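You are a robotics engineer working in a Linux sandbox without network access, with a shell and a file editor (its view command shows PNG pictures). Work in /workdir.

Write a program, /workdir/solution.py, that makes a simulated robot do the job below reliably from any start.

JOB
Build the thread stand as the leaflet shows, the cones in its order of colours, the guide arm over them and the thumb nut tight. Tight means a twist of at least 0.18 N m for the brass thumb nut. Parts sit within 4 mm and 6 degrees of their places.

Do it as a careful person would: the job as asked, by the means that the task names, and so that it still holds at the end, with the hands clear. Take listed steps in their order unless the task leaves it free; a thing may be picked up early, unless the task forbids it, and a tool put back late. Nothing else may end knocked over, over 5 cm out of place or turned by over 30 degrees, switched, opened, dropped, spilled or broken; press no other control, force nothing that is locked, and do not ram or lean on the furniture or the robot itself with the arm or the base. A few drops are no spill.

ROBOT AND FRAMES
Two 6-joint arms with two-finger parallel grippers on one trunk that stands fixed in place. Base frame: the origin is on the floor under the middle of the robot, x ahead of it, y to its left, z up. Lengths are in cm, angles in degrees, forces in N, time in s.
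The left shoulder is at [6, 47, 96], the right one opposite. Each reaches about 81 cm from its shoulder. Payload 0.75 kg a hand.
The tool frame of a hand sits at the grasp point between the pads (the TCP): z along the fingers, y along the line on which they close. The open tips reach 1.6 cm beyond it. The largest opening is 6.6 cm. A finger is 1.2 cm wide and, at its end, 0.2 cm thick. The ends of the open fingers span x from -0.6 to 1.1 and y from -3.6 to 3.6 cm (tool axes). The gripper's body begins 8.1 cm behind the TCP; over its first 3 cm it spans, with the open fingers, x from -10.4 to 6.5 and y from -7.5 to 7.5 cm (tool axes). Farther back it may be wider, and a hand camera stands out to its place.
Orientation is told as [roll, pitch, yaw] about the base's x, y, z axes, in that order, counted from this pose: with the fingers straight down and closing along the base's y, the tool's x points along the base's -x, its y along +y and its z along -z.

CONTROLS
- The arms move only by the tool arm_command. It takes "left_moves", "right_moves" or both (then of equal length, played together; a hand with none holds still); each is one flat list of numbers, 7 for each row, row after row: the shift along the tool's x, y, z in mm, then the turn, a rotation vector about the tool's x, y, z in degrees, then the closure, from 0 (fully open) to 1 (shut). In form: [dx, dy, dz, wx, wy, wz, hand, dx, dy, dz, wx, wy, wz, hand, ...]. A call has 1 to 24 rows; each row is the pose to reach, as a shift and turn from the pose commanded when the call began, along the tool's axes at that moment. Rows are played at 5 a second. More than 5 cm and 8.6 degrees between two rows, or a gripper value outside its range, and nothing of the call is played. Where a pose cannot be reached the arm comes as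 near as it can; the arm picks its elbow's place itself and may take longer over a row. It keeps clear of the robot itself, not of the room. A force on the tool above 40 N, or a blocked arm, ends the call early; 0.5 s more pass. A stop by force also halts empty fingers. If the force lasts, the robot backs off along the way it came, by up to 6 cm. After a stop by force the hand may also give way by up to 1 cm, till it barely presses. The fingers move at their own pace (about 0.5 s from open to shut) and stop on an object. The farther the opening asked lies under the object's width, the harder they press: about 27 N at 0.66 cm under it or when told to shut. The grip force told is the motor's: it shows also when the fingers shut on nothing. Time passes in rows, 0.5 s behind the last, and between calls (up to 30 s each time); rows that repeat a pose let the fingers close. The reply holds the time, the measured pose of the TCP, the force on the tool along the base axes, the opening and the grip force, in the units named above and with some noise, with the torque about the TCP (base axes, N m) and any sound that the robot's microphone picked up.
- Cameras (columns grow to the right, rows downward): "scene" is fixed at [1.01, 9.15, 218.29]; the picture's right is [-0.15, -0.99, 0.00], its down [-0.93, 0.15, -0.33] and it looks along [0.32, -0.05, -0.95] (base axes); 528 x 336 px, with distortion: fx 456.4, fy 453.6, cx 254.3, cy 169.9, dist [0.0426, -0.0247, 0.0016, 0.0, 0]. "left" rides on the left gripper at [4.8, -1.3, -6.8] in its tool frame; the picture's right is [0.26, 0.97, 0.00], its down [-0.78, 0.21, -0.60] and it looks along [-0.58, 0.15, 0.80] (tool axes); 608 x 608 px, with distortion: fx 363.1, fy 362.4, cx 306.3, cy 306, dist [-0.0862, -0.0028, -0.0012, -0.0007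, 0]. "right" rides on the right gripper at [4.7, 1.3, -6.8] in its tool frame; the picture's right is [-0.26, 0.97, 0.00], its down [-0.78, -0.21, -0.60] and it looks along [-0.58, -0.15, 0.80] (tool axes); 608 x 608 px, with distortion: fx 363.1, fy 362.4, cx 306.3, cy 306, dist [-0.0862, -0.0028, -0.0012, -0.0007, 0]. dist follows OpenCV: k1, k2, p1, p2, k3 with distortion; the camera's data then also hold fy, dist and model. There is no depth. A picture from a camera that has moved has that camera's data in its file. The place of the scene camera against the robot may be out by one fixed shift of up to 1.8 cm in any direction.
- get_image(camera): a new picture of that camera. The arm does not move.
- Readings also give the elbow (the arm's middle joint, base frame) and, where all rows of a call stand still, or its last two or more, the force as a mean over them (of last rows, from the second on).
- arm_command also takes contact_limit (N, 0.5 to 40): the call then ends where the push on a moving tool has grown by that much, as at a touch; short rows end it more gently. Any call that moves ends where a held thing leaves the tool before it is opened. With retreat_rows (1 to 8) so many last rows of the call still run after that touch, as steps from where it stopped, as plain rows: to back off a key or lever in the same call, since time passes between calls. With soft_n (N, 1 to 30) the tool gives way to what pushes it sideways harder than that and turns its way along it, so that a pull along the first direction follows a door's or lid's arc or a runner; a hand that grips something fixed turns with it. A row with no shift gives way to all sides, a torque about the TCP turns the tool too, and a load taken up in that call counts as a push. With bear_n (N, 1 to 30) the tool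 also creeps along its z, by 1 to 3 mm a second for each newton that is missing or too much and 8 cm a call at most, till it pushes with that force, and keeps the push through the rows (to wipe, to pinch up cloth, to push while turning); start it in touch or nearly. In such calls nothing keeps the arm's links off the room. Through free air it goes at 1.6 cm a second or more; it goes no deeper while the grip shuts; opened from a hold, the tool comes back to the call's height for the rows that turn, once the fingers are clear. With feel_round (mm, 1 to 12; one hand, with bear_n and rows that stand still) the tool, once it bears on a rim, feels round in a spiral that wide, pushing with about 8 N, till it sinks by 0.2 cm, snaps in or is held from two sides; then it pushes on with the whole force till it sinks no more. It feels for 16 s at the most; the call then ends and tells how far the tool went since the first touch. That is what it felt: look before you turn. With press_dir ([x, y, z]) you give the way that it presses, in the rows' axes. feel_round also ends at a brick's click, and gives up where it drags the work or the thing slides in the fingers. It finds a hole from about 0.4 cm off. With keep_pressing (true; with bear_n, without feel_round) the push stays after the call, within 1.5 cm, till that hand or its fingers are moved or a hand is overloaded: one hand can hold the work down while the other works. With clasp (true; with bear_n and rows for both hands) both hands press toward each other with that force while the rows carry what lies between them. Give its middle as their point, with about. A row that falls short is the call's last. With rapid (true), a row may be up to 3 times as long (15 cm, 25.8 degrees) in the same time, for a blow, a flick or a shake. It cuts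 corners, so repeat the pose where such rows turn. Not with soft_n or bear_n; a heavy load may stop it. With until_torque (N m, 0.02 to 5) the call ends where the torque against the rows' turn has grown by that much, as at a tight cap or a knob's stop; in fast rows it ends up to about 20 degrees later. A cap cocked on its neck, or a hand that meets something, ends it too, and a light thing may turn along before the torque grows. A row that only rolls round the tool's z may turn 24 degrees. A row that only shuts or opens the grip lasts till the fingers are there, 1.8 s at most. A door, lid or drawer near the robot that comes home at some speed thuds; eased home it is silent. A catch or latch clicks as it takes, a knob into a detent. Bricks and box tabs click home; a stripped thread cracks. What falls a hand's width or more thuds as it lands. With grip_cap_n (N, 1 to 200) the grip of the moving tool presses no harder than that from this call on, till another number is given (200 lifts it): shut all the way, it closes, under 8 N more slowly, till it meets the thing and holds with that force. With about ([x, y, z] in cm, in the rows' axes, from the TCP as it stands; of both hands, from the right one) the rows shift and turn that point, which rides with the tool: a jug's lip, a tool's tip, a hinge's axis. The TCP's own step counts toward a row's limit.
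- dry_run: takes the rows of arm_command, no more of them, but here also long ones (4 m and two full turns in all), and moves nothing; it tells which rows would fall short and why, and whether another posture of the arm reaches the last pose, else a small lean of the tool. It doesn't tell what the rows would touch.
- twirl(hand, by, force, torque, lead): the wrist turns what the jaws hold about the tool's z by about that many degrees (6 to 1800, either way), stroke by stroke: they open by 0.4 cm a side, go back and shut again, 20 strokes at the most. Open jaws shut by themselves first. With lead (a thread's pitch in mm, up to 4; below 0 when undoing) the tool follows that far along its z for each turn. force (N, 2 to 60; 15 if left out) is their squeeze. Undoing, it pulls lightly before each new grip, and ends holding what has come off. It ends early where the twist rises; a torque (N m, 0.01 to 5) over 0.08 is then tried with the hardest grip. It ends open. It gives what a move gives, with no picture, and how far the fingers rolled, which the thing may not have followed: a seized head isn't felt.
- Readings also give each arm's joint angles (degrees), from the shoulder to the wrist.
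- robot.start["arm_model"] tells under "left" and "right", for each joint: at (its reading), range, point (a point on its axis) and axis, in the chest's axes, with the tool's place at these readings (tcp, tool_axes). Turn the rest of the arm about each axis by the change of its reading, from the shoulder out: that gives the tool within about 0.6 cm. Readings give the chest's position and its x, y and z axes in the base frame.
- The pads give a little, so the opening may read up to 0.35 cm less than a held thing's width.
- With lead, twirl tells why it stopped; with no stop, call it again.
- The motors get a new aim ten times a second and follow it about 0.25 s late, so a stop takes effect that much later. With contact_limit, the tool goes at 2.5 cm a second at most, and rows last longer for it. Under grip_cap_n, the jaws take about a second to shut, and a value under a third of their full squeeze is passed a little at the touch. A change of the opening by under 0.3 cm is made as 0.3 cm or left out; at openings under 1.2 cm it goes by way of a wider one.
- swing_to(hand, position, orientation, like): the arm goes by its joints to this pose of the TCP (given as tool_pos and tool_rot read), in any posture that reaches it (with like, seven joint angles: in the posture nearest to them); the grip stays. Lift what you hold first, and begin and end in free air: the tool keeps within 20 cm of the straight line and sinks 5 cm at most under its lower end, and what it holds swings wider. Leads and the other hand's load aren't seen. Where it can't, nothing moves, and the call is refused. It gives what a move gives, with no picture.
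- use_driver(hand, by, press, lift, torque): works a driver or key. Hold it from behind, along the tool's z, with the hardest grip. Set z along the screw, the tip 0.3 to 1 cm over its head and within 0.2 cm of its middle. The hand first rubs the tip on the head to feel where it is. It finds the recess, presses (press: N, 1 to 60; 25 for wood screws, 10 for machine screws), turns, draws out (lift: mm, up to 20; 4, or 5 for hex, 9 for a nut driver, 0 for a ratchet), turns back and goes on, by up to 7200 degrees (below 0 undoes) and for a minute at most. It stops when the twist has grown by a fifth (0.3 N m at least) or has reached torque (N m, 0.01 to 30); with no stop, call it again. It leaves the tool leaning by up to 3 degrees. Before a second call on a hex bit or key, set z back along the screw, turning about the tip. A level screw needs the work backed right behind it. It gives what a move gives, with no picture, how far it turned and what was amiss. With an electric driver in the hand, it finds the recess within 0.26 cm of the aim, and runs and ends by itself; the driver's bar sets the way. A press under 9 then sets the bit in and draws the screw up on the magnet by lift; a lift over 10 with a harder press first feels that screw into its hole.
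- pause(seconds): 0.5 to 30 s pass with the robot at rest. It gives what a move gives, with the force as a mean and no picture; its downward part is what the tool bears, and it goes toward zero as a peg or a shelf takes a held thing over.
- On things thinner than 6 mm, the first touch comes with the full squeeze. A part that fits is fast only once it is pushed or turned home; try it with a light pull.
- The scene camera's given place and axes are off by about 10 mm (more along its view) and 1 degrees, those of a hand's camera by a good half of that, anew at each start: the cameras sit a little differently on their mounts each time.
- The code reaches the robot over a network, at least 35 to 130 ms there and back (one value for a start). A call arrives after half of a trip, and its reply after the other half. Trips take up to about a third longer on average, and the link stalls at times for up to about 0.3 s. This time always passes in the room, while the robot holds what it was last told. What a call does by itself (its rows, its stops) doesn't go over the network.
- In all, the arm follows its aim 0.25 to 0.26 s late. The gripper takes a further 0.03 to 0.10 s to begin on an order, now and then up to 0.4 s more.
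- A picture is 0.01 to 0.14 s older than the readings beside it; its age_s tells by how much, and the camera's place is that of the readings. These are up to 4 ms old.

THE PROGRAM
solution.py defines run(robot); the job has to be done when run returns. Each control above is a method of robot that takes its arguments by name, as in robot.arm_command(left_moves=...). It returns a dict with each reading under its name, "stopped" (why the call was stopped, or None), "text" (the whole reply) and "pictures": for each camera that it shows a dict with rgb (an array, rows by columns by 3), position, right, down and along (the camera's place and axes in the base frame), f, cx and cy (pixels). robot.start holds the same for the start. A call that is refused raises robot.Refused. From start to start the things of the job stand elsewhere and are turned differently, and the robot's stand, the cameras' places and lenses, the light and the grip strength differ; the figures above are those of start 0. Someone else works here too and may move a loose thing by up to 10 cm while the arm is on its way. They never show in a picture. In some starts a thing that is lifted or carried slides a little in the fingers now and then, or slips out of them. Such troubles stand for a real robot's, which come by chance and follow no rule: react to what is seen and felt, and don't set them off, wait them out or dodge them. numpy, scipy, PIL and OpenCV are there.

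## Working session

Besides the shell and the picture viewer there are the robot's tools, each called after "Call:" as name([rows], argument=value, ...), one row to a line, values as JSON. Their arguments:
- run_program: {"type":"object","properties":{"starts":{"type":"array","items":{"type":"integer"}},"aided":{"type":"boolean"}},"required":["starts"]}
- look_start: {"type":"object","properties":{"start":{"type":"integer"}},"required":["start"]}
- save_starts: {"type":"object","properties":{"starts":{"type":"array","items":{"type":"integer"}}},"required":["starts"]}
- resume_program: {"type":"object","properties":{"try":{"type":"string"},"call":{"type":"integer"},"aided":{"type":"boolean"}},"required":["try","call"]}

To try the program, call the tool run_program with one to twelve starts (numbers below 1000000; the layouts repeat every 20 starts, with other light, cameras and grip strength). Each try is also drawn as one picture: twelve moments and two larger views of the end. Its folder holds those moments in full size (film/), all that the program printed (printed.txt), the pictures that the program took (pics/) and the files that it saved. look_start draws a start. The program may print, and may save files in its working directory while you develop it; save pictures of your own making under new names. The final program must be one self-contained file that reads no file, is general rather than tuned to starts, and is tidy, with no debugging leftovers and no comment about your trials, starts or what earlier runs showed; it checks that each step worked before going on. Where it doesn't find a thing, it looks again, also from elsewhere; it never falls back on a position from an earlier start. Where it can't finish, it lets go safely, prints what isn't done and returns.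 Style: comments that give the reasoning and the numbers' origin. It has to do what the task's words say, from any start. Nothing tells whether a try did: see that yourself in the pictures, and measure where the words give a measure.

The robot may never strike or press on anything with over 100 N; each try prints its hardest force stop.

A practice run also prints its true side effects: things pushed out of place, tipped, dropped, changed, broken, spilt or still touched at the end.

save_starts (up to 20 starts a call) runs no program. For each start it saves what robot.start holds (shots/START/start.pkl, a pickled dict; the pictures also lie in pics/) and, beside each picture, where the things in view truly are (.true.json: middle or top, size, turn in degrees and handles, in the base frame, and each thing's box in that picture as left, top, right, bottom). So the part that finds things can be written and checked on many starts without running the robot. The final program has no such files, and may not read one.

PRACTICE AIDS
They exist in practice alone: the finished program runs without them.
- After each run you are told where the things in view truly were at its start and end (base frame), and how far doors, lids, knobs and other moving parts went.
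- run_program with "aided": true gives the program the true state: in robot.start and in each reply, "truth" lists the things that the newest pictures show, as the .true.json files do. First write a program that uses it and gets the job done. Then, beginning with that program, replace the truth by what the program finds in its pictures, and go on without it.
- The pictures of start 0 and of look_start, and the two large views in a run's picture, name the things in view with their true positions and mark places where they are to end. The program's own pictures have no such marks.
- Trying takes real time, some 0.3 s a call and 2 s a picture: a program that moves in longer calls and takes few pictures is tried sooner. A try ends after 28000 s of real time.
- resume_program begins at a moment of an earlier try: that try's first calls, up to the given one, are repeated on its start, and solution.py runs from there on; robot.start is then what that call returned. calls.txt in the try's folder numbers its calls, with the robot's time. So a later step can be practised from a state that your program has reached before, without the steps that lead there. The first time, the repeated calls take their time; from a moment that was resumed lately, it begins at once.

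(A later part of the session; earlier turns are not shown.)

```bash
cd /workdir; cat src/c_vision.py src/d_belief.py
```

```text
# ---------------------------------------------------------------------------------------------
# Pictures: colour classes, edges, and the fit of a shape to them
# ---------------------------------------------------------------------------------------------

def above(value, limit, softness):
    return np.clip(0.5 + (value - limit) / (2 * softness), 0, 1)


def pick(image, px):
    return cv2.remap(image, px.astype(np.float32), None, cv2.INTER_LINEAR, borderMode=cv2.BORDER_CONSTANT)


class View:
    """One picture, and the maps that are drawn from it."""
    # Brightness, and red-green and yellow-blue weighted up: shadows change the first, things all three.
    CHANNELS = np.array([[0.33, 0.34, 0.33], [0.7, -0.7, 0.0], [0.45, 0.45, -0.9]], np.float32)

    def __init__(self, picture):
        self.rgb, self.lens = np.asarray(picture["rgb"], np.float32), Lens(picture)
        self.size = np.array(self.rgb.shape[1::-1])
        self.colour = cv2.GaussianBlur(self.rgb @ self.CHANNELS.T, (0, 0), 0.7)
        self.grain = 0.74 * float(np.median(np.abs(self.colour[2:, :, 0] - self.colour[:-2, :, 0])))
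        self.free = np.ones(self.rgb.shape[:2], np.float32)  # 0 where the fingers are
        self.bench_colour, self.maps = np.full(3, 160, np.float32), {}

    def inside(self, px, border=4):
        return ((px > border) & (px < self.size - 1 - border)).all(-1)

    def balanced(self):
        """Log colour against the bench's grey, which takes out exposure and colour cast."""
        if "balanced" not in self.maps:
            self.maps["balanced"] = np.log((cv2.GaussianBlur(self.rgb, (0, 0), 1.0) + 6) / (self.bench_colour + 6))
        return self.maps["balanced"]

    def paint(self, name):
        """How surely each pixel is of a colour class; the limits lie halfway between bench and part."""
        if name not in self.maps:
            tone = self.balanced()
            light, chroma, blue = tone.max(2), tone.max(2) - tone.min(2), tone[..., 2] - tone[..., 0]
            self.maps[name] = {
                "black": lambda: above(-light, 0.65, 0.15) * above(-chroma, -0.4, 0.1),
                "white": lambda: above(light, 0.12, 0.06) * above(-chroma, -0.25, 0.08),
                "slate": lambda: above(blue, 0.11, 0.04) * above(-chroma, -0.55, 0.1) * above(light, -1.0, 0.15),
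                "vivid": lambda: above(chroma, 0.42, 0.12) * above(light, -1.1, 0.15),
            }[name]()
        return self.maps[name]

    def field(self, paint, level):
        """For the coarse search, at 1 / 2 ** level of the size: the colour class's slope (1 across a clean
        border) and the direction of edges as a doubled angle (of length 1 on a clean edge)."""
        if (paint, level) not in self.maps:
            def shrunk(image, scale):
                return cv2.resize(image, None, fx=1 / scale, fy=1 / scale, interpolation=cv2.INTER_AREA)

            def slopes(image):
                return cv2.Sobel(image, -1, 1, 0) / 8, cv2.Sobel(image, -1, 0, 1) / 8

            fine = 2 ** max(level - 1, 0)
            gx, gy = slopes(shrunk(self.colour, fine))
            xx, xy, yy = (gx * gx).sum(2), (gx * gy).sum(2), (gy * gy).sum(2)
            floor = 2 * self.grain / fine + 0.025 * shrunk(self.colour[..., 0], fine) + 0.5
            lines = shrunk(np.dstack([xx - yy, 2 * xy]) / (xx + yy + floor ** 2)[..., None], 2 ** level / fine)
            borders = np.dstack(slopes(shrunk(self.paint(paint), 2 ** level))) if paint else np.zeros_like(lines)
            # The ends of the rods, which have no colour class, are best seen in front of the fingers.
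            free = cv2.erode(shrunk(self.free, 2 ** level), np.ones((3, 3)))[..., None] if paint else 1
            self.maps[paint, level] = cv2.GaussianBlur(np.dstack([3.5 * borders, 1.3 * lines]) * free, (0, 0), 1.1)
        return self.maps[paint, level]

    def steps_across(self, px, normal, reach):
        """Sub-pixel offsets of the colour steps along each normal, and their strengths (0 to 1)."""
        line = px[:, None] + normal[:, None] * np.arange(-reach - 2, reach + 3)[None, :, None]
        along = np.c_[-normal[:, 1], normal[:, 0]][:, None]
        strips = [cv2.remap(self.colour, (line + along * u).astype(np.float32), None, cv2.INTER_LINEAR,
                            borderMode=cv2.BORDER_REPLICATE) for u in (-1.5, 0, 1.5)]
        mean = sum(strips) / 3
        slope = np.linalg.norm(mean[:, 2:] - mean[:, :-2], axis=2) / 2
        # A step counts for less if it is lost in the grain or crosses the predicted edge.
        crossing = np.linalg.norm(strips[2] - strips[0], axis=2)[:, 1:-1] / 3
        floor = 1.5 * self.grain + 0.012 * mean[:, 1:-1, 0] + 0.3
        strength = slope ** 2 / (slope ** 2 + (2 * crossing) ** 2 + (2 * floor) ** 2)
        left, mid, right = slope[:, :-2], slope[:, 1:-1], slope[:, 2:]
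        peak = (mid > left) & (mid >= right)
        shift = np.where(peak, 0.5 * (left - right) / np.minimum(left - 2 * mid + right, -1e-6), 0)
        # Of two steps close together the steeper one is more likely the thing's own edge.
        rank = np.sqrt(mid / (cv2.dilate(mid, np.ones((1, 9), np.uint8)) + 1e-6))
        return np.arange(-reach, reach + 1) + shift, np.where(peak, strength[:, 1:-1] * rank, 0)


def hidden_by(screens, eye, points):
    """Which points the screens, each (shape, pose, margin), hide from the eye."""
    hidden = np.zeros(len(points), bool)
    for shape, place, margin in screens if len(points) else ():
        back = inv(place)
        hidden |= shape.hides(apply(back, eye), apply(back, points), margin)
    return hidden


class Edges:
    """The edge samples of one placed shape that a camera can see."""

    def __init__(self, view, camera, shape, place, screens):
        self.view, self.camera = view, camera
        to_camera, eye = inv(camera) @ place, apply(inv(place), camera[:3, 3])
        index, outline = shape.showing(eye)
        mouths = shape.points + shape.sunk[:, None] * UP
        keep = ~shape.hides(eye, mouths[index], -0.03)
        index, outline = index[keep], outline[keep]
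        local = apply(to_camera, shape.points[index])
        keep = (local[:, 2] > 1) & view.inside(view.lens.project(local))
        keep[keep] = ~hidden_by(screens, camera[:3, 3], apply(place, mouths[index[keep]]))
        self.share = keep.sum() / max(len(keep), 1)
        self.index, outline = index[keep], outline[keep]
        self.points = shape.points[self.index]
        self.px = view.lens.project(local[keep])
        step = view.lens.project(apply(to_camera, self.points + shape.steps[self.index])) - self.px
        length = np.linalg.norm(step, axis=1) + 1e-9
        self.normal = np.c_[step[:, 1], -step[:, 0]] / length[:, None]
        self.weight = np.minimum(length / 8, 1.0)  # samples nearer than 8 pixels share their errors
        # Normals point outward: away from the face that is turned to the eye.
        left, right = shape.left[self.index], shape.right[self.index]
        rays = unit(eye - self.points + 1e-9)
        outward = left * np.abs((right * rays).sum(1))[:, None] + right * np.abs((left * rays).sum(1))[:, None]
        out = view.lens.project(apply(to_camera, self.points + 0.02 * unit(outward + 1e-9))) - self.px
        self.normal *= np.where((out * self.normal).sum(1) < 0, -1, 1)[:, None]
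        # The rim is the part of the outline with no more of the shape itself behind it.
        beyond = eye + 3 * (self.points + 0.12 * unit(outward + 1e-9) - eye)
        self.rim = outline & ~shape.hides(eye, beyond, 0.0)
        # Errors that samples share, however many there are: blur shifts or fattens the outline by some 0.4
        # pixels, the thing may be a little fatter than its model, and each 2.5 cm of edge has an error of its own.
        self.rough = shape.rough * view.lens.f[0] / local[keep, 2]
        sides = np.round(np.arctan2(*self.normal.T) / (math.pi / 2)) % 4
        patch = np.unique(np.floor(self.points / 2.5 + 0.3) @ [4, 400, 40000] + sides, return_inverse=True)[1]
        self.shared = np.c_[0.4 * self.normal, 0.4 * self.rim, 0.5 * self.rough * outline,
                            np.eye(patch.max(initial=-1) + 1)[patch] * np.hypot(0.25, self.rough)[:, None]]

    def motion(self, place):
        """Each sample's pixel, and how a twist of the shape moves it (samples x 2 x 6)."""
        world = apply(place, self.points)
        local = apply(inv(self.camera), world)
        px = self.view.lens.project(local)
        slope = np.stack([self.view.lens.project(local + 0.01 * axis) - px for axis in self.camera[:3, :3]], 2) / 0.01
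        return px, np.concatenate([slope, np.cross((world - place[:3, 3])[:, None], slope)], 2)

    def search(self, paint, place, root, rng):
        """The twist, within the doubt `root` @ normal noise, that lays the samples best on the picture.

        A swarm of guesses is scored on ever sharper maps; the best of each round breed the next."""
        chosen = rng.choice(len(self.px), min(len(self.px), 160), False, self.weight / self.weight.sum())
        px, slope = (a[chosen] for a in self.motion(place))
        slope = (slope @ root).reshape(-1, 6)
        stiffness = slope.T @ slope / len(px)  # squared pixels for each unit of doubt
        nx, ny = self.normal[chosen].T
        rim = self.rim[chosen]
        pattern = np.c_[-nx * rim, -ny * rim, nx * nx - ny * ny, 2 * nx * ny].astype(np.float32)
        top = int(np.clip(round(math.log2(math.sqrt(np.trace(stiffness)) / 4 + 1e-9)), 0, 3))
        swarm = 1.3 * rng.standard_normal((2500, 6))
        for level, width in [(top, 2.0)] + [(k, 1.2) for k in range(top, -1, -1)] + [(0, 0.6)]:
            spots = (px + (swarm @ slope.T).reshape(len(swarm), -1, 2) + 0.5) / 2 ** level - 0.5
            score = pick(self.view.field(paint, level), spots).reshape(len(swarm), -1) @ pattern.ravel() / len(px)
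            best = swarm[np.argsort(0.008 * (swarm ** 2).sum(1) - score)[:30]]
            step = np.linalg.cholesky(np.linalg.inv(4 * np.eye(6) + stiffness / (width * 2 ** level) ** 2))
            swarm = np.vstack([best, np.repeat(best, 30, 0) + rng.standard_normal((900, 6)) @ step.T])
        return root @ swarm[0]

    def match(self, place, steps, width):
        """Information and pull on the shape's twist from the colour steps within `width` pixels."""
        px, slope = self.motion(place)
        miss = steps[0] - ((px - self.px) * self.normal).sum(1)[:, None]
        share = steps[1] * np.exp(-0.5 * miss ** 2 / (width ** 2 + 0.5 * self.rough[:, None] ** 2))
        total = share.sum(1)
        self.support = total / (total + 0.25)
        rows = np.c_[(slope * self.normal[..., None]).sum(1), self.shared]
        weighted = rows.T * self.weight * self.support / max(0.8 * width, 1.0) ** 2
        H, pull = weighted @ rows, weighted @ ((share * miss).sum(1) / (total + 1e-9))
        gain = H[:6, 6:] @ np.linalg.inv(H[6:, 6:] + np.eye(len(H) - 6))
        return H[:6, :6] - gain @ H[6:, :6], pull[:6] - gain @ pull[6:]


class Fit:
    """Where a picture shows a shape that is expected at `place`, with the covariance `doubt`.

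    From 0 to 1: `share` of its edges is in view, `support` of those lies on edges of the picture, and `contrast`
    of its rim parts its colour class from another. `blur` is the doubt in pixels, and `surprise` how many
    standard deviations from the expected place the shape was found."""
    LEAST = 5  # independent samples, 40 pixels of edge; with fewer the shape counts as out of view

    def __init__(self, view, camera, shape, paint, place, doubt, screens, rng):
        self.in_view = False
        self.support = self.contrast = self.share = self.evidence = self.surprise = 0.0
        values, vectors = np.linalg.eigh(doubt)
        root = vectors * np.sqrt(np.maximum(values, 0))
        expected, edges = place, Edges(view, camera, shape, place, screens)
        if edges.weight.sum() < self.LEAST:
            return
        self.in_view, self.share = True, edges.share
        self.blur = math.sqrt(((edges.motion(place)[1] @ root) ** 2).sum() / len(edges.px))
        for scale in [1.0] * (self.blur > 2) + [5 / self.blur] * (self.blur > 15):
            place = nudged(place, edges.search(paint, place, root * scale, rng))
            edges = Edges(view, camera, shape, place, screens)
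            if edges.weight.sum() < self.LEAST:
                return
        steps = view.steps_across(edges.px, edges.normal, 8)
        for width in (2.5, 2.5, 1.8, 1.8, 1.2, 1.2, 1.2):
            H, pull = edges.match(place, steps, width)
            so_far = twist_between(expected, place)
            doubts = np.linalg.solve(np.eye(6) + root.T @ H @ root, root.T @ (pull + H @ so_far))
            place = nudged(expected, root @ doubts)
        self.information, self.pull = edges.match(place, steps, 1.2)
        self.place, self.edges, self.surprise, self.share = place, edges, np.linalg.norm(doubts), edges.share
        self.support = np.average(edges.support, weights=edges.weight)
        self.evidence = edges.weight @ (edges.support - 0.25)  # grain and clutter alone give a support of 0.25
        if paint and edges.rim.any():
            px, normal = edges.motion(place)[0][edges.rim], edges.normal[edges.rim]
            inner, outer = (pick(view.paint(paint), (px + s * normal)[None])[0] for s in (-3, 3))
            self.contrast = np.average(inner - outer, weights=edges.weight[edges.rim])


# ---------------------------------------------------------------------------------------------
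# Belief: one Kalman filter over the arms' errors and the poses of all things.
# Its frame is the robot's base frame, lowered so that the bench's top is z = 0.
# ---------------------------------------------------------------------------------------------

BENCH_HEIGHT, BENCH_HEIGHT_DOUBT = 74.0, 2.0  # a desk's height; the first picture of the base measures it


class Belief:
    def __init__(self):
        self.cov, self.owners = np.zeros((0, 0)), []

    def enrol(self, owner, size):
        owner.slot = slice(len(self.cov), len(self.cov) + size)
        self.cov = np.pad(self.cov, (0, size))
        self.owners.append(owner)

    def drop_last(self):
        kept = self.owners.pop().slot.start
        self.cov = self.cov[:kept, :kept].copy()

    def renew(self, slot, cov, link=None):
        """Give a slot a new value: `link` @ state plus noise of covariance `cov`."""
        link = np.zeros((len(cov), len(self.cov))) if link is None else link
        across = link @ self.cov
        self.cov[slot, :], self.cov[:, slot] = across, across.T
        self.cov[slot, slot] = across @ link.T + cov

    def blank(self):
        return np.zeros((6, len(self.cov)))

    def absorb(self, relation, seen, information, pull):
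        """Take in that a shape was `seen` at a pose; `relation` tells the expected pose and its slope."""
        done = np.zeros(len(self.cov))
        for _ in range(3):  # the first errors are degrees large, so the step is taken anew from where it led
            expected, slope = relation()
            across = self.cov @ slope.T
            gain = across @ np.linalg.inv(np.eye(6) + information @ slope @ across)
            step = gain @ (pull + information @ (twist_between(expected, seen) + slope @ done)) - done
            for owner in self.owners:
                owner.nudge(step[owner.slot])
            done += step
        self.cov -= gain @ information @ across.T
        self.cov = (self.cov + self.cov.T) / 2


def held_against(frame, reference):
    """A relation for Belief.absorb: a frame's pose, told as if the reference stayed where it is now."""
    was = reference()[0]

    def relation():
        (place, slope), (now, reference_slope) = frame(), reference()
        return was @ inv(now) @ place, slope - carried(reference_slope, place[:3, 3] - now[:3, 3])

    return relation


class Thing:
    """Something on the bench or in a hand; `place` is then its pose in that hand's frame."""

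    def __init__(self, belief, kind, place, doubt, link=None):
        self.belief, self.kind, self.place = belief, kind, place
        self.holder, self.seat, self.hue = None, None, np.zeros(3)
        self.sightings, self.misses = 0, 0
        belief.enrol(self, 6)
        belief.renew(self.slot, doubt, None if link is None else np.pad(link, ((0, 0), (0, 6))))

    def nudge(self, twist):
        self.place = nudged(self.place, twist)

    @property
    def world(self):
        return self.holder.tool @ self.place if self.holder else self.place

    def frame(self, offset=np.eye(4)):
        """The pose of a frame fixed to the thing, and how the filter's state moves it."""
        if self.holder:
            tool, slope = self.holder.frame()
            slope = carried(slope, tool[:3, :3] @ self.place[:3, 3])
        else:
            tool, slope = np.eye(4), self.belief.blank()
        slope[:, self.slot] = both_ways(tool[:3, :3])
        world = tool @ self.place
        return world @ offset, carried(slope, world[:3, :3] @ offset[:3, 3])

    def loosen(self, doubt):
        self.belief.cov[self.slot, self.slot] += doubt

    def move_to(self, place, link, doubt):
        """Give the thing a new place, which shares the errors that `link` tells of."""
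        self.place, self.holder, self.misses = place, None, 0
        self.belief.renew(self.slot, doubt, link)


class ArmModel:
    """Where a hand and its camera truly are, given what the motors read.

    The errors are joint zeros (degrees), the shift and lean of the arm's mount, a remainder that changes
    as the arm moves on, and the camera's seat. Their sizes follow the robot's data sheet."""
    ZEROS, MOUNT, REST, SEAT = slice(0, 6), slice(6, 12), slice(12, 18), slice(18, 24)
    REMAINDER = spread(0.05, 0.1)

    def __init__(self, belief, start, side):
        self.belief, self.side, self.kin = belief, side, Kinematics(start, side)
        self.errors, self.seatings = np.zeros(24), 0
        self.errors[8] = -BENCH_HEIGHT
        belief.enrol(self, 24)
        cov = np.zeros((24, 24))
        cov[self.ZEROS, self.ZEROS] = np.diag(np.array([0.9, 0.9, 0.9, 2.7, 2.7, 2.7]) ** 2)
        cov[self.MOUNT, self.MOUNT] = spread(0.4, [0.35, 0.35, 0])
        cov[self.REST, self.REST] = self.REMAINDER
        cov[self.SEAT, self.SEAT] = spread([0.35, 0.35, 0.85], 0.35)
        belief.renew(self.slot, cov)
        self.q = np.array(start[side + "_joint angles"])[Kinematics.JOINTS]
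        self.take_readings(start)
        self.pairs = [(self.reading, camera_pose(start["pictures"][side]))]  # a reading and its picture's place
        self.seat = inv(self.reading) @ self.pairs[0][1]

    def nudge(self, step):
        self.errors += step

    def take_readings(self, reply):
        self.width = reply[self.side + "_width"]
        self.reading = pose(from_rpy(reply[self.side + "_tool_rot"]), reply[self.side + "_tool_pos"])
        self.read_at(self.reading, np.array(reply[self.side + "_joint angles"])[Kinematics.JOINTS])

    def read_picture(self, picture):
        """The joints creep after a move, so the reading is renewed from the camera's place in a picture. That place
        is the tool's reading moved by one offset in the tool's frame and a small one in the base frame."""
        self.pairs.append((self.reading, camera_pose(picture)))
        slopes = np.vstack([np.c_[tool[:3, :3], np.eye(3)] for tool, _ in self.pairs] + [0.1 * np.eye(6)[3:]])
        gaps = np.concatenate([(camera - tool)[:3, 3] for tool, camera in self.pairs] + [np.zeros(3)])
        on_tool, on_base = np.split(np.linalg.lstsq(slopes, gaps, rcond=None)[0], 2)
        self.read_at(pose(None, -on_base) @ camera_pose(picture) @ inv(pose(self.seat[:3, :3], on_tool)), self.q)

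    def read_at(self, reading, q):
        q = self.kin.refined(q, reading)
        # What the model leaves unexplained stays much the same nearby, and is new some 25 degrees on.
        kept = math.exp(-np.linalg.norm(q - self.q) / 25)
        rest = np.arange(self.slot.start, self.slot.stop)[self.REST]
        link = self.belief.blank()
        link[:, rest] = kept * np.eye(6)
        self.belief.renew(slice(rest[0], rest[-1] + 1), (1 - kept ** 2) * self.REMAINDER, link)
        self.errors[self.REST] *= kept
        zeros = np.arange(self.slot.start, self.slot.stop)[self.ZEROS]
        self.belief.cov[zeros, zeros] += (1 - kept) * 0.03 ** 2
        self.q = q

    def mount(self):
        about = pose(None, self.kin.shoulder)
        return nudged(about, self.errors[self.MOUNT]) @ inv(about)

    def true_pose(self, q):
        return nudged(self.mount() @ self.kin.forward(q + self.errors[self.ZEROS]), self.errors[self.REST])

    def joints_for(self, T, like=None):
        """The readings at which the tool is truly at T, or None if that is out of reach."""
        q = self.kin.inverse(inv(self.mount()) @ nudged(T, -self.errors[self.REST]))
        if q is None:
            return None
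        return (q if like is None else self.kin.nearest(q, like)) - self.errors[self.ZEROS]

    @property
    def tool(self):
        return self.true_pose(self.q)

    def frame(self):
        tool, slope = self.tool, self.belief.blank()
        slope[:, self.slot][:, self.ZEROS] = self.kin.jacobian(self.q + self.errors[self.ZEROS])
        slope[:, self.slot][:, self.MOUNT] = carried(np.eye(6), tool[:3, 3] - apply(self.mount(), self.kin.shoulder))
        slope[:, self.slot][:, self.REST] = np.eye(6)
        return tool, slope

    def camera_seat(self):
        return self.seat @ nudged(np.eye(4), self.errors[self.SEAT])

    def camera_frame(self):
        tool, slope = self.frame()
        camera = tool @ self.camera_seat()
        slope = carried(slope, camera[:3, 3] - tool[:3, 3])
        slope[:, self.slot][:, self.SEAT] = both_ways(camera[:3, :3])
        return camera, slope

    def fingers(self, tool):
        return [(shape, tool @ pose(None, [0, side * self.width / 2, 0])) for shape, side in zip(FINGERS, (1, -1))]
```

```bash
cd /workdir; cat src/f_arm.py src/j_nut.py; cat dev/rests.py dev/m9.py
```

```text
# ---------------------------------------------------------------------------------------------
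# Moving an arm. The joints are soft and stick, so commands are worked out joint by joint.
# ---------------------------------------------------------------------------------------------

class Trouble(Exception):
    """A step didn't go as planned; whoever catches it looks again and starts that step anew."""


class Slipped(Trouble):
    """The part is no longer in the hand."""


class Refusal(Trouble):
    """The robot wouldn't take a call, and nothing has moved."""


OPEN = 6.6  # the largest opening


class Arm(ArmModel):
    def __init__(self, job, side):
        super().__init__(job.belief, job.robot.start, side)
        self.job = job
        self.load, self.load_width = None, 0.0  # the part in hand, and the opening at which it was gripped
        self.grip, self.source = None, None  # how that part was taken, and from which seat
        self.views = 0  # how often the hand's camera has seen that part sit as it does
        self.eyes = []  # the places to which its camera has been sent
        self.bias = np.zeros((2, 6))  # what this arm's friction adds to band(), going down and going up
        self.way = np.zeros(6)  # the direction in which each joint last moved
        self.command, self.synced, self.closure = self.q + self.band(self.q, self.way), False, 0.0

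    def band(self, q, way):
        """How far the command has to lead each joint (degrees) to move it `way`: gravity's sag and friction,
        as fitted to the readings of free moves. The shoulder's band alone is over 2 cm wide at the tool."""
        lever = self.kin.levers(q)
        sag = np.array([0, -0.07, -0.12, 0, -0.05, 0]) - np.array([0, 1.19, 0.36, 5.5, 2.5, 0]) * lever
        friction = np.array([0.15, 0.55 + 0.58 * abs(lever[1]), 0.42, 0.22, 0.25, 0.25])
        return sag + way * friction + self.bias[(way > 0).astype(int), np.arange(6)] * np.abs(way)

    def learn(self, before, free):
        """After a free move, what the joints that moved lag their command by is their band. That doesn't hold
        for a straight wrist or a stretched arm, which the robot may set otherwise than was meant."""
        moved = (np.abs(self.q - before) > 0.15) & (np.sign(self.q - before) == self.way)
        miss = np.where(moved, self.command - self.q - self.band(self.q, self.way), 0)
        if not self.synced:
            self.command = self.command - miss
        elif free and abs(self.q[4]) > 8 and self.q[2] > 33 and np.abs(miss).max() < 1:
            self.bias[(self.way > 0).astype(int), np.arange(6)] += 0.4 * miss

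    def steps(self, start, end, shift, turn):
        """Joint commands from one to another, so close that the tool goes at most so far (cm, degrees) between them."""
        twist = twist_between(self.kin.forward(start), self.kin.forward(end))
        count = max(np.linalg.norm(twist[:3]) / shift, np.linalg.norm(twist[3:]) / (turn * DEG),
                    np.abs(end - start).max() / (2.5 * turn))
        return list(np.linspace(start, end, math.floor(count) + 2)[1:])

    def play(self, commands):
        """Run through joint commands, a row each (more where one would be too long), and give the reply."""
        commands = [step for a, b in zip([self.command] + commands, commands) for step in self.steps(a, b, 4.2, 7.8)]
        for first in range(0, len(commands), 24):
            start, rows = self.kin.forward(self.command), []
            for command in commands[first:first + 24]:
                step = inv(start) @ self.kin.forward(command)
                rows += [*step[:3, 3] * 10, *rotvec(step[:3, :3]) / DEG, self.closure]
            reply = self.job.call("arm_command", **{self.side + "_moves": [float(v) for v in rows]})
            self.command = command
            if reply["stopped"]:
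                self.stopped(reply)
        return reply

    def stopped(self, reply):
        """A call that ends early leaves the command near where the tool is; the next swing sets it anew."""
        self.command, self.synced = self.q + self.band(self.q, self.way), False
        self.check_grip()
        raise Trouble(f"the {self.side} arm was stopped: {reply['stopped']}")

    @property
    def has_lost_load(self):
        return self.load and self.width < self.load_width - min(0.6 * self.load_width, 0.8)

    def check_grip(self):
        if self.has_lost_load:
            raise Slipped(f"the {self.load.kind.name} slipped out of the {self.side} hand")

    def joints_along(self, A, B, like, splits=2):
        """The joints at pose B, led up to by those on the way from A where a joint has far to go."""
        q = self.joints_for(B, like)
        if q is not None and np.abs(q - like).max() < 14:
            return [q]
        if q is None or not splits:
            raise Trouble(f"the {self.side} arm can't follow the path")
        half = nudged(A, twist_between(A, B) / 2)
        first = self.joints_along(A, half, like, splits - 1)
        return first + self.joints_along(half, B, first[-1], splits - 1)

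    def follow(self, poses, free=True):
        """Lead the tool through true poses, one a row. A joint that has to turn round first gets a row in
        which only its command crosses the band, so that all joints start together and the path is straight."""
        before, path = self.q, [self.q]
        for A, B in zip([self.tool] + poses, poses):
            path += self.joints_along(A, B, path[-1])
        path, commands, command, way = np.array(path), [], self.command.copy(), self.way.copy()
        anchor = path[0].copy()  # where each joint is held by friction
        for k in range(1, len(path)):
            ahead = path[min(k + 2, len(path) - 1)] - anchor
            moving = np.abs(ahead) > 0.025
            turned = moving & (np.sign(ahead) != way)
            way = np.where(moving, np.sign(ahead), way)
            if turned[1]:
                commands.append(np.where(moving, anchor + self.band(anchor, 0.9 * way), command))
            command = np.where(moving, path[k] + self.band(path[k], way), command)
            anchor = np.where(moving, way * np.maximum(way * path[k], way * anchor), anchor)
            commands.append(command)
        self.way = way
        reply = self.play(commands + commands[-1:])
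        self.learn(before, free)
        return reply

    def line(self, goal, speed=8.0, free=True):
        """Go straight to a true pose at `speed` cm a second."""
        start = self.tool
        twist = twist_between(start, goal)
        rows = math.ceil(max(np.linalg.norm(twist[:3]) / (speed / 5), np.linalg.norm(twist[3:]) / (4 * DEG), 1))
        return self.follow([nudged(start, twist * k / rows) for k in range(1, rows + 1)], free)

    def rise(self, height, speed=5.0, free=False):
        """Go straight up. An arm that is too stretched for it tips the hand, which brings the wrist nearer."""
        for tip in (0, 2, 5, 9, 14):
            goal = raised(self.tool @ pose(None, PAD) @ pose(rot([0, -tip * DEG, 0])) @ pose(None, -PAD), height)
            if allowed(self, self.joints_for(goal)):
                return self.line(goal, speed, free=free)

    def miss(self, goal, point=(0, 0, 0)):
        """The twist that still parts the tool from a goal, told at a point of the tool's frame."""
        at = pose(None, point)
        return twist_between(self.tool @ at, goal @ at)

    def sparing(self, goal, point):
        """The goal or, where the shoulder would have to turn round for a small step, the nearest pose without it.
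        Crossing the shoulder's band shakes the other joints, and the wrist can put the point in place as well."""
        weights = np.array([1, 1, 0.4, 5, 5, 5])  # a degree of lean counts like 0.09 cm
        slope, miss = carried(self.kin.jacobian(self.q), self.tool[:3, :3] @ point), self.miss(goal, point)
        if not -0.6 < np.linalg.solve(slope, miss)[1] * self.way[1] < 0:
            return goal
        slope[:, 1] = 0
        step = np.linalg.lstsq(slope * weights[:, None], miss * weights, rcond=None)[0]
        return self.true_pose(self.q + step) if np.linalg.norm((miss - slope @ step) * weights) < 0.08 else goal

    def settle(self, goal, within=0.1, point=(0, 0, 0), speed=8.0, tries=4):
        """Go to a pose, and correct by the readings. Height counts less: it is the loosest and matters least.
        Where a correction gains little, friction is higher than reckoned, and the next one aims beyond the goal."""
        aim, last = goal, np.inf
        for _ in range(tries):
            self.line(self.sparing(aim, point), speed)
            miss = np.linalg.norm(self.miss(goal, point) * [1, 1, 0.4, 8, 8, 8])
            if miss < within:
                return
            if 0.7 * last < miss < 0.6:
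                aim = nudged(aim, 0.7 * self.miss(goal))
            last = miss

    def swing_command(self, q, start):
        way = np.where(np.abs(q - start) > 0.05, np.sign(q - start), self.way)
        return q + self.band(q, way), way

    def swing(self, q, splits=3):
        """Go by the joints. A swing that the robot refuses as a whole is asked for in halves."""
        before = self.q
        command, way = self.swing_command(q, before)
        if self.synced and min(before[2], q[2]) < 42 and min(before[4], q[4]) > 10:
            # A stretched arm reads its own friction and inertia as a great force, so it goes slowly, in rows.
            self.way = way
            self.play(self.steps(self.command, command, 2.4, 6) + [command])
            return self.learn(before, False)
        T = self.kin.forward(command)
        try:
            reply = self.job.call("swing_to", hand=self.side, position=T[:3, 3].tolist(),
                                  orientation=to_rpy(T[:3, :3]).tolist(), like=np.insert(command, 2, 0).tolist())
        except Refusal:
            if not splits:
                raise
            self.swing((before + q) / 2, splits - 1)
            return self.swing(q, splits - 1)
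        self.command, self.way, self.synced = command, way, True
        if reply["stopped"]:
            self.stopped(reply)
        self.learn(before, False)

    @property
    def opening(self):
        return OPEN * (1 - self.closure)

    def set_opening(self, width):
        """The fingers take 0.5 s for their whole way and may start 0.5 s late: three rows and the call's tail."""
        closure = float(np.clip(1 - width / OPEN, 0, 1))
        if abs(closure - self.closure) > 0.01:
            self.closure = closure
            self.play([self.command] * 3)


# ---------------------------------------------------------------------------------------------
# Screwing the thumb nut down
# ---------------------------------------------------------------------------------------------

TIGHT = 0.18  # N m, as the job says


class Spanner:
    """The nut is too far out for an upright hand, so a tilted one swings round the stud in strokes.

    The pads limit the twist. They slip on the nut at about 0.01 N m for each newton of grip, which is
    enough for the job and too little to harm an M6 thread."""
    # With the pads' middle under 0.95 cm up the nut, the finger tips drag the guide arm along; over 1.8 cm they
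    # miss the knurls.
    GRIP, HOME = Grip((0, 0, 1.33), 2.74), MAST_SHOULDER + HUB_TOP
    FIRM = 0.12  # N m; twice what it takes to turn the nut while it runs free
    ASKEW = 3.0  # degrees; with the mast's lean, that takes the guide arm's middle 3 mm from its place

    def __init__(self, hands, nut):
        """Choose the arm for a wide swing with little tilt, and mark the headings at which the twist is read."""
        self.hands, self.nut, self.guide, room = hands, nut, hands.scene.one(GUIDE), hands.room_at(nut.seat)
        options = [(sweep(arm, room, self.GRIP, nut.seat.at(self.HOME), tilt), arm, tilt)
                   for arm in hands.arms for tilt in TILTS]
        options = [(headings, arm, tilt) for headings, arm, tilt in options if len(headings) > 4
                   and stance(arm, room, self.GRIP, nut.place, np.median(headings), tilt, hover(NUT, self.GRIP))]
        if not options:
            raise Trouble("neither hand can turn the thumb nut")
        headings, self.arm, self.tilt = max(options, key=lambda option: np.ptp(option[0]) - 2.2 * option[2])
        # The twist rises and falls with the knurls every 30 degrees, so it takes four readings 14 degrees apart.
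        self.marks = np.linspace(headings[0], headings[-1], max(round(np.ptp(headings) / 14), 4) + 1)
        self.middle, self.gap = np.mean(headings), 0.0

    def at(self, heading, shift=(0, 0, 0)):
        return pose(None, shift) @ self.GRIP.tool(self.nut.place, heading, self.tilt)

    @property
    def heading(self):
        return bearing(self.arm.tool[:3, 2] - self.arm.tool[:3, 0])

    def turn_to(self, heading, shift=(0, 0, 0)):
        """Swing round the stud; gives the twist about it that is read at the end (N m)."""
        arm, turn = self.arm, wrapped(heading - self.heading)
        headings = self.heading + np.linspace(0, turn, math.floor(abs(turn) / 7.5) + 2)[1:]
        reply = arm.follow([self.at(heading, shift) for heading in headings], free=arm.opening > 0)
        lever = (arm.tool[:3, 3] - self.nut.place[:3, 3]) / 100
        return reply[arm.side + "_torque"][2] + np.cross(lever, reply[arm.side + "_wrist_force"])[2]

    def look(self):
        """See how far the nut still is over the guide arm's hub, and how the guide arm is turned."""
        self.hands.scene.jostle(self.nut.seat.parent)
        self.guide.loosen(spread(0, [0, 0, 2]))
        for doubt in (0.03, 0.3):
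            self.nut.loosen(spread([0, 0, doubt], 0))
            if self.hands.sees(self.nut, self.arm):
                self.gap = self.hands.offset(self.nut, self.nut.seat)[0][2] - self.HOME
                return
        raise Trouble("the thumb nut doesn't show on the stud")

    def grip_at(self, mark):
        """A stretched arm overdoes small corrections, so a miss is made good by a new swing with another aim."""
        arm, trim = self.arm, np.zeros(3)
        for _ in range(5):
            self.turn_to(mark, trim)
            self.look()
            miss = arm.miss(self.at(mark), PAD)[:3]
            if np.abs(miss).max() < 0.33:
                arm.set_opening(0)
                if abs(arm.miss(self.at(mark), PAD)[2]) < 0.45 and self.GRIP.fits(arm.width):
                    return
                self.let_go()
            trim += 0.7 * miss
            self.turn_to(mark + math.copysign(22, self.middle - mark), trim)
        raise Trouble("the fingers don't get a fair grip on the thumb nut")

    def let_go(self):
        self.arm.set_opening(self.GRIP.width + SLACK)

    def idle_stroke(self):
        """What the joints' own friction reads as at the marks."""
        self.turn_to(self.marks[0])
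        return [self.turn_to(mark) for mark in self.marks[1:]]

    def turn_gripping(self, heading):
        """Turn with the nut between the pads; gives the twist, or None if the nut has walked out between them.
        While it is high on the stud, a push of 2 N makes the thread take hold."""
        width = self.arm.width
        try:
            twist = self.turn_to(heading, -0.25 * UP * (self.gap > 0.35))
        except Trouble:
            if self.arm.width > width - 0.15:
                raise
        return twist if self.arm.width > width - 0.15 else None

    def stroke(self, first, idle):
        """Grip at a mark and turn till the swing ends, the nut stands or it is lost.
        Gives the last four twists if they are firm, else none."""
        twists, firm = [], False
        self.grip_at(self.marks[first])
        for mark, friction in zip(self.marks[first + 1:], idle[first:]):
            twist = self.turn_gripping(mark)
            if twist is None:
                break
            twists.append(twist - friction)
            firm = np.mean(twists[-4:]) > self.FIRM
            if firm and len(twists) > 3:
                self.turn_gripping(self.heading + 2.5)  # takes the mast back to the middle of its play
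                break
        if not firm:
            self.nut.place = raised(self.nut.place, -THREAD * (self.marks[first] - mark) / 360 * (self.gap > 0))
        self.let_go()
        return twists[-4:] * int(firm)

    def straighten(self):
        """If the guide arm has been clamped askew, slacken the nut until its own weight squares it on the
        mast again; tells whether that was needed."""
        for strokes in range(5):
            self.look()
            if abs(self.hands.skew(self.guide)) < self.ASKEW or self.gap > 0.3:
                break
            self.grip_at(self.marks[-1])
            self.turn_to(self.marks[0])
            self.let_go()
        return strokes > 0

    def screw_down(self):
        """Gives the twist that the nut has withstood on the guide arm."""
        hands, arm = self.hands, self.arm
        hands.part, arm.grip = self.nut, self.GRIP
        hands.park(hands.other(arm))
        hands.travel(arm, arm.joints_for(self.at(self.middle, UP * hover(NUT, self.GRIP))))
        self.let_go()
        self.look()
        arm.settle(self.at(self.middle), 0.2, PAD, speed=5)
        idle = np.median([self.idle_stroke() for _ in range(3)], 0)
        twists, twist, slackenings = [], 0.0, 0  # the twists of the latest strokes, as long as each was firm
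        for _ in range(round(1.5 * (self.nut.seat.height - self.HOME) / THREAD * 360 / np.ptp(self.marks)) + 20):
            latest = self.stroke((len(self.marks) - 5) // 2 * bool(twists), idle)
            twists = twists + latest if latest else []
            if twists and slackenings < 3 and self.straighten():
                twists, slackenings = [], slackenings + 1
            # The thread keeps the highest twist that it has had. A single reading may be 0.04 N m off, so a fifth
            # of them have to vouch for it.
            twist = np.quantile(twists, 0.8) if len(twists) > 15 and self.gap < 0.3 else 0.0
            if twist > TIGHT + 0.04 or len(twists) > 31:
                break
        self.turn_to(self.middle)
        arm.rise(hover(NUT, self.GRIP))
        return twist


from lib import *
def pic(run,n):
    f=glob.glob(f'/workdir/runs/{run}/pics/{n:03d}_*.png')[0]; j=json.load(open(f[:-3]+'json')); j['rgb']=np.array(Image.open(f).convert('RGB')); return j
def resting(kind,lean):
    R=rot([0,lean*DEG,0]); return pose(R,-np.r_[(R@kind.shape.centre)[:2],(kind.shape.points@R.T)[:,2].min()])
def blob(view):
    hsv=cv2.cvtColor(view.rgb.astype(np.uint8),cv2.COLOR_RGB2HSV)
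    m=((hsv[...,0]>17)&(hsv[...,0]<27)&(hsv[...,1]>190)&(hsv[...,2]>35)).astype(np.uint8)
    m=cv2.morphologyEx(m,cv2.MORPH_CLOSE,np.ones((5,5))); m=cv2.morphologyEx(m,cv2.MORPH_OPEN,np.ones((3,3)))
    n,l,s,c=cv2.connectedComponentsWithStats(m); k=1+s[1:,4].argmax(); return c[k]
def setup(run,n):
    p=pic(run,n); view=View(p); cam=raised(camera_pose(p),-74)
    c=view.rgb[60:250].reshape(-1,3); c=c[(c.min(1)>.75*c.max(1))&(c.min(1)>60)]; view.bench_colour=np.median(c,0)
    px=blob(view); ray=cam[:3,:3]@np.r_[cv2.undistortPoints(px.reshape(1,1,2),np.array([[view.lens.f[0],0,view.lens.c[0]],[0,view.lens.f[1],view.lens.c[1]],[0,0,1]]),view.lens.dist).ravel(),1]
    return view,cam,cam[:3,3]+ray*(1.0-cam[2,3])/ray[2]
CASES=[('032_start201',n,180) for n in (587,591,593,595,605,610,620,625,629)]+[('032_start202',n,90) for n in (617,626,629,632,638,644,657)]+[('032_start202',n,0) for n in (598,600,605)]+[('032_start201',n,0) for n in (574,579)]+[('032_start207',n,0) for n in (579,586)]+[('032_start207',n,60) for n in (594,599,634)]
def nutshape(prof,**k): return Shape().lathe(prof,**k)
SHAPES={'old':NUT.shape,'new':nutshape([(0.4,0),(0.7, 0), (0.7, 0.45), (1.22, 0.45), (1.37, 0.58), (1.37, 1.18), (1.22, 1.42), (0.31, 1.42),(0.31, 0.4)], creases=(0,1,7), skip=(8,))}
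if __name__=='__main__':
    ims=[]
    for run,n,true in CASES:
        view,cam,at=setup(run,n); t0=time.process_time()
        shape=SHAPES[sys.argv[1]]; rng=np.random.default_rng(0); fits=[]
        for lean in (0,45,90,135,180):
            for yaw in range(0,360,45) if lean%180 else (0,):
                P=pose(rz(yaw),[*at[:2],0])@resting(NUT,lean); P[:2,3]+=(at-cam[:3,3])[:2]/(at-cam[:3,3])[2]*(apply(P,shape.centre)[2]-1)
                lever=carried(np.eye(6),-P[:3,:3]@shape.centre)
                f=Fit(view,cam,shape,'vivid',P,lever@spread([.7,.7,.5],[12,12,12])@lever.T,[],rng)
                if f.support: fits.append((f.evidence,lean,yaw,f))
        fits.sort(key=lambda f:-f[0]); b=fits[0][3]
        other=next(f for f in fits if angle(f[3].place[:3,2],b.place[:3,2])>30)
        print(run[-3:],n,'d%.0f'%np.linalg.norm(at-cam[:3,3]),'true',true,'best lean %.0f aim %.0f ev %.1f sup %.2f con %.2f'%(angle(b.place[:3,2],UP),bearing(b.place[:3,2]),b.evidence,b.support,b.contrast),'| next lean %.0f (%.0f off) ev %.1f sup %.2f'%(angle(other[3].place[:3,2],UP),angle(other[3].place[:3,2],b.place[:3,2]),other[0],other[3].support),'%.1fs'%(time.process_time()-t0))
        c=b.edges.motion(b.place)[0].mean(0); h=int(np.ptp(b.edges.px,axis=0).max()*.75); S=200/(2*h)
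        M=np.array([[-S,0,100+S*c[0]],[0,-S,100+S*c[1]]]); im=cv2.warpAffine(view.rgb.astype(np.uint8),M,(200,200),flags=cv2.INTER_CUBIC)
        for p,s in zip(b.edges.motion(b.place)[0],b.edges.support): cv2.circle(im,tuple(np.round((M@np.r_[p,1])*8).astype(int)),10,(0,255,0) if s>.4 else (255,0,0),-1,cv2.LINE_AA,3)
        cv2.putText(im,str(n),(3,14),0,.5,(0,255,255),1); ims.append(im[...,::-1])
    while len(ims)%7: ims.append(0*ims[0])
    cv2.imwrite('/workdir/v/a.png',np.vstack([np.hstack(ims[i:i+7]) for i in range(0,len(ims),7)]))
def main(robot):
    """Drops parts on purpose to try the recovery."""
    x, y, _ = [t["centre"] for t in robot.start["truth"] if "mast" in t["name"]][0]
    mode = 0 if (x, y) == (50, -34.5) else 1 if (x, y) == (50, -39.5) else 2
    say("MODE", mode, os.getcwd())
    done = set()
    def drop(arm):
        say("DROP #%d" % nth(), tag(arm.load), arm.load.world[:3, 3]); done.add(arm.load.kind)
        arm.set_opening(arm.grip.width + 1.2); arm.set_opening(0)
    def before_check(job, arm, watcher=None, slide=0.0, turn=0.0):
        k = arm.load.kind
        if k in done: return
        if mode == 0 and SEAT[0] is None: drop(arm)
        if mode == 1 and SEAT[0] is not None and SEAT[0].parent and (slide == 0.05 or slide == 0): drop(arm)
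        if mode == 2 and k in (DISH, CONE, GUIDE) and slide == 0.04: BLIND[0] = arm.load; done.add(k); say("BLIND", tag(arm.load))
        if mode == 2 and k in (SLEEVE, NUT) and slide == 0.04: drop(arm)
    BLIND = [None]; measure = Scene.measure
    Scene.measure = lambda sc, shot, thing, *a, **k: False if thing is BLIND[0] and thing.holder else measure(sc, shot, thing, *a, **k)
    wrap(Job, "lay_down", before=lambda job, arm: say("LAYDOWN #%d" % nth()), after=lambda *a: BLIND.__setitem__(0, None))
    wrap(Hands, "check_load", before=before_check)
    Job.tighten = lambda job: setattr(job, "tight", True)
    globals()["SPARE_TRIES"] = 4
    real_run(robot)
```

```bash
cd /workdir; ls runs | tail -30; for r in 032_start201 032_start202 032_start203 032_start207; do echo "== $r"; cat runs/$r/printed.txt | head -30; done; for r in 033_start201 033_start202 033_start203 033_start207; do echo "== $r"; grep -E "TROUBLE|PRINT|LOSE|END" runs/$r/dbg.txt | head -20; done
```

```text
030_start124
030_start127
030_start128
030_start130
030_start133
030_start51
031_start141
031_start144
031_start145
031_start147
031_start149
031_start152
032_start200
032_start201
032_start202
032_start203
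032_start204
032_start205
032_start206
032_start207
032_start208
032_start209
033_start201
033_start202
033_start203
033_start207
034_start202
035_start202
036_start202
037_start202
== 032_start201
the thumb nut slipped out of the right hand
the thumb nut slipped out of the right hand
the thumb nut slipped out of the right hand
the thumb nut isn't where it was
the thumb nut doesn't sit right
the thumb nut doesn't sit right
the thumb nut doesn't show on the stud
the thumb nut doesn't show on the stud
the thumb nut doesn't show on the stud
the thumb nut doesn't show on the stud
the thumb nut doesn't show on the stud
giving up: too many tries have failed
not done: thumb nut: 0 of 1 in place; the thumb nut isn't tight
== 032_start202
the thumb nut slipped out of the right hand
the thumb nut isn't where it was
the thumb nut isn't where it was
the thumb nut isn't where it was
the thumb nut isn't where it was
the thumb nut isn't where it was
the thumb nut isn't where it was
the thumb nut isn't where it was
the thumb nut isn't where it was
giving up: too many tries have failed
not done: thumb nut: 0 of 1 in place; the thumb nut isn't tight
== 032_start203
the guide arm slipped out of the right hand
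the thumb nut holds a twist of 0.33 N m
the thread stand is built
== 032_start207
the thumb nut slipped out of the right hand
no thumb nut is to be found for the open seats
no thumb nut is to be found for the open seats
no thumb nut is to be found for the open seats
no thumb nut is to be found for the open seats
no thumb nut is to be found for the open seats
no thumb nut is to be found for the open seats
no thumb nut is to be found for the open seats
no thumb nut is to be found for the open seats
giving up: too many tries have failed
not done: thumb nut: 0 of 1 in place; the thumb nut isn't tight
== 033_start201
TROUBLE in take 235 Trouble the sleeve isn't where it was
PRINT #235 the sleeve isn't where it was
PRINT #574 the thread stand is built
END calls 574 pics 248 cpu 279 rss 241
== 033_start202
PRINT #580 the thread stand is built
END calls 580 pics 255 cpu 272 rss 232
== 033_start203
PRINT #575 the thread stand is built
END calls 575 pics 243 cpu 260 rss 240
== 033_start207
PRINT #568 the thread stand is built
END calls 568 pics 251 cpu 277 rss 235
```

```bash
cd /workdir; for r in 032_start201 032_start202 032_start207; do echo "== $r"; grep -n -i -E "left the|leaves|slip|thud|stopped" runs/$r/calls.txt | cut -c1-260 | head; done; sed -n 560,600p runs/032_start201/calls.txt | cut -c1-200
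```

```text
== 032_start201
== 032_start202
== 032_start207
560 764.2 s swing_to
561 764.2 s get_image
562 766.2 s arm_command
563 766.2 s get_image
564 768.3 s arm_command
565 768.4 s get_image
566 770.4 s arm_command
567 772.5 s arm_command
568 773.9 s arm_command
569 775.6 s swing_to
570 777.0 s arm_command
571 777.0 s get_image
572 780.5 s arm_command
573 782.0 s swing_to
574 783.0 s swing_to
575 783.9 s swing_to
576 783.9 s get_image
577 787.6 s swing_to
578 788.6 s swing_to
579 789.5 s swing_to
580 789.5 s get_image
581 791.5 s arm_command
582 791.5 s get_image
583 793.2 s arm_command
584 793.2 s get_image
585 795.1 s arm_command
586 796.7 s arm_command
587 796.7 s get_image
588 799.9 s swing_to
589 801.8 s swing_to
590 803.1 s swing_to
591 804.0 s swing_to
592 804.1 s get_image
593 804.1 s get_image
594 807.5 s arm_command
595 808.5 s arm_command
596 809.4 s arm_command
597 809.5 s get_image
598 809.5 s get_image
599 812.6 s arm_command
600 812.6 s get_image
```

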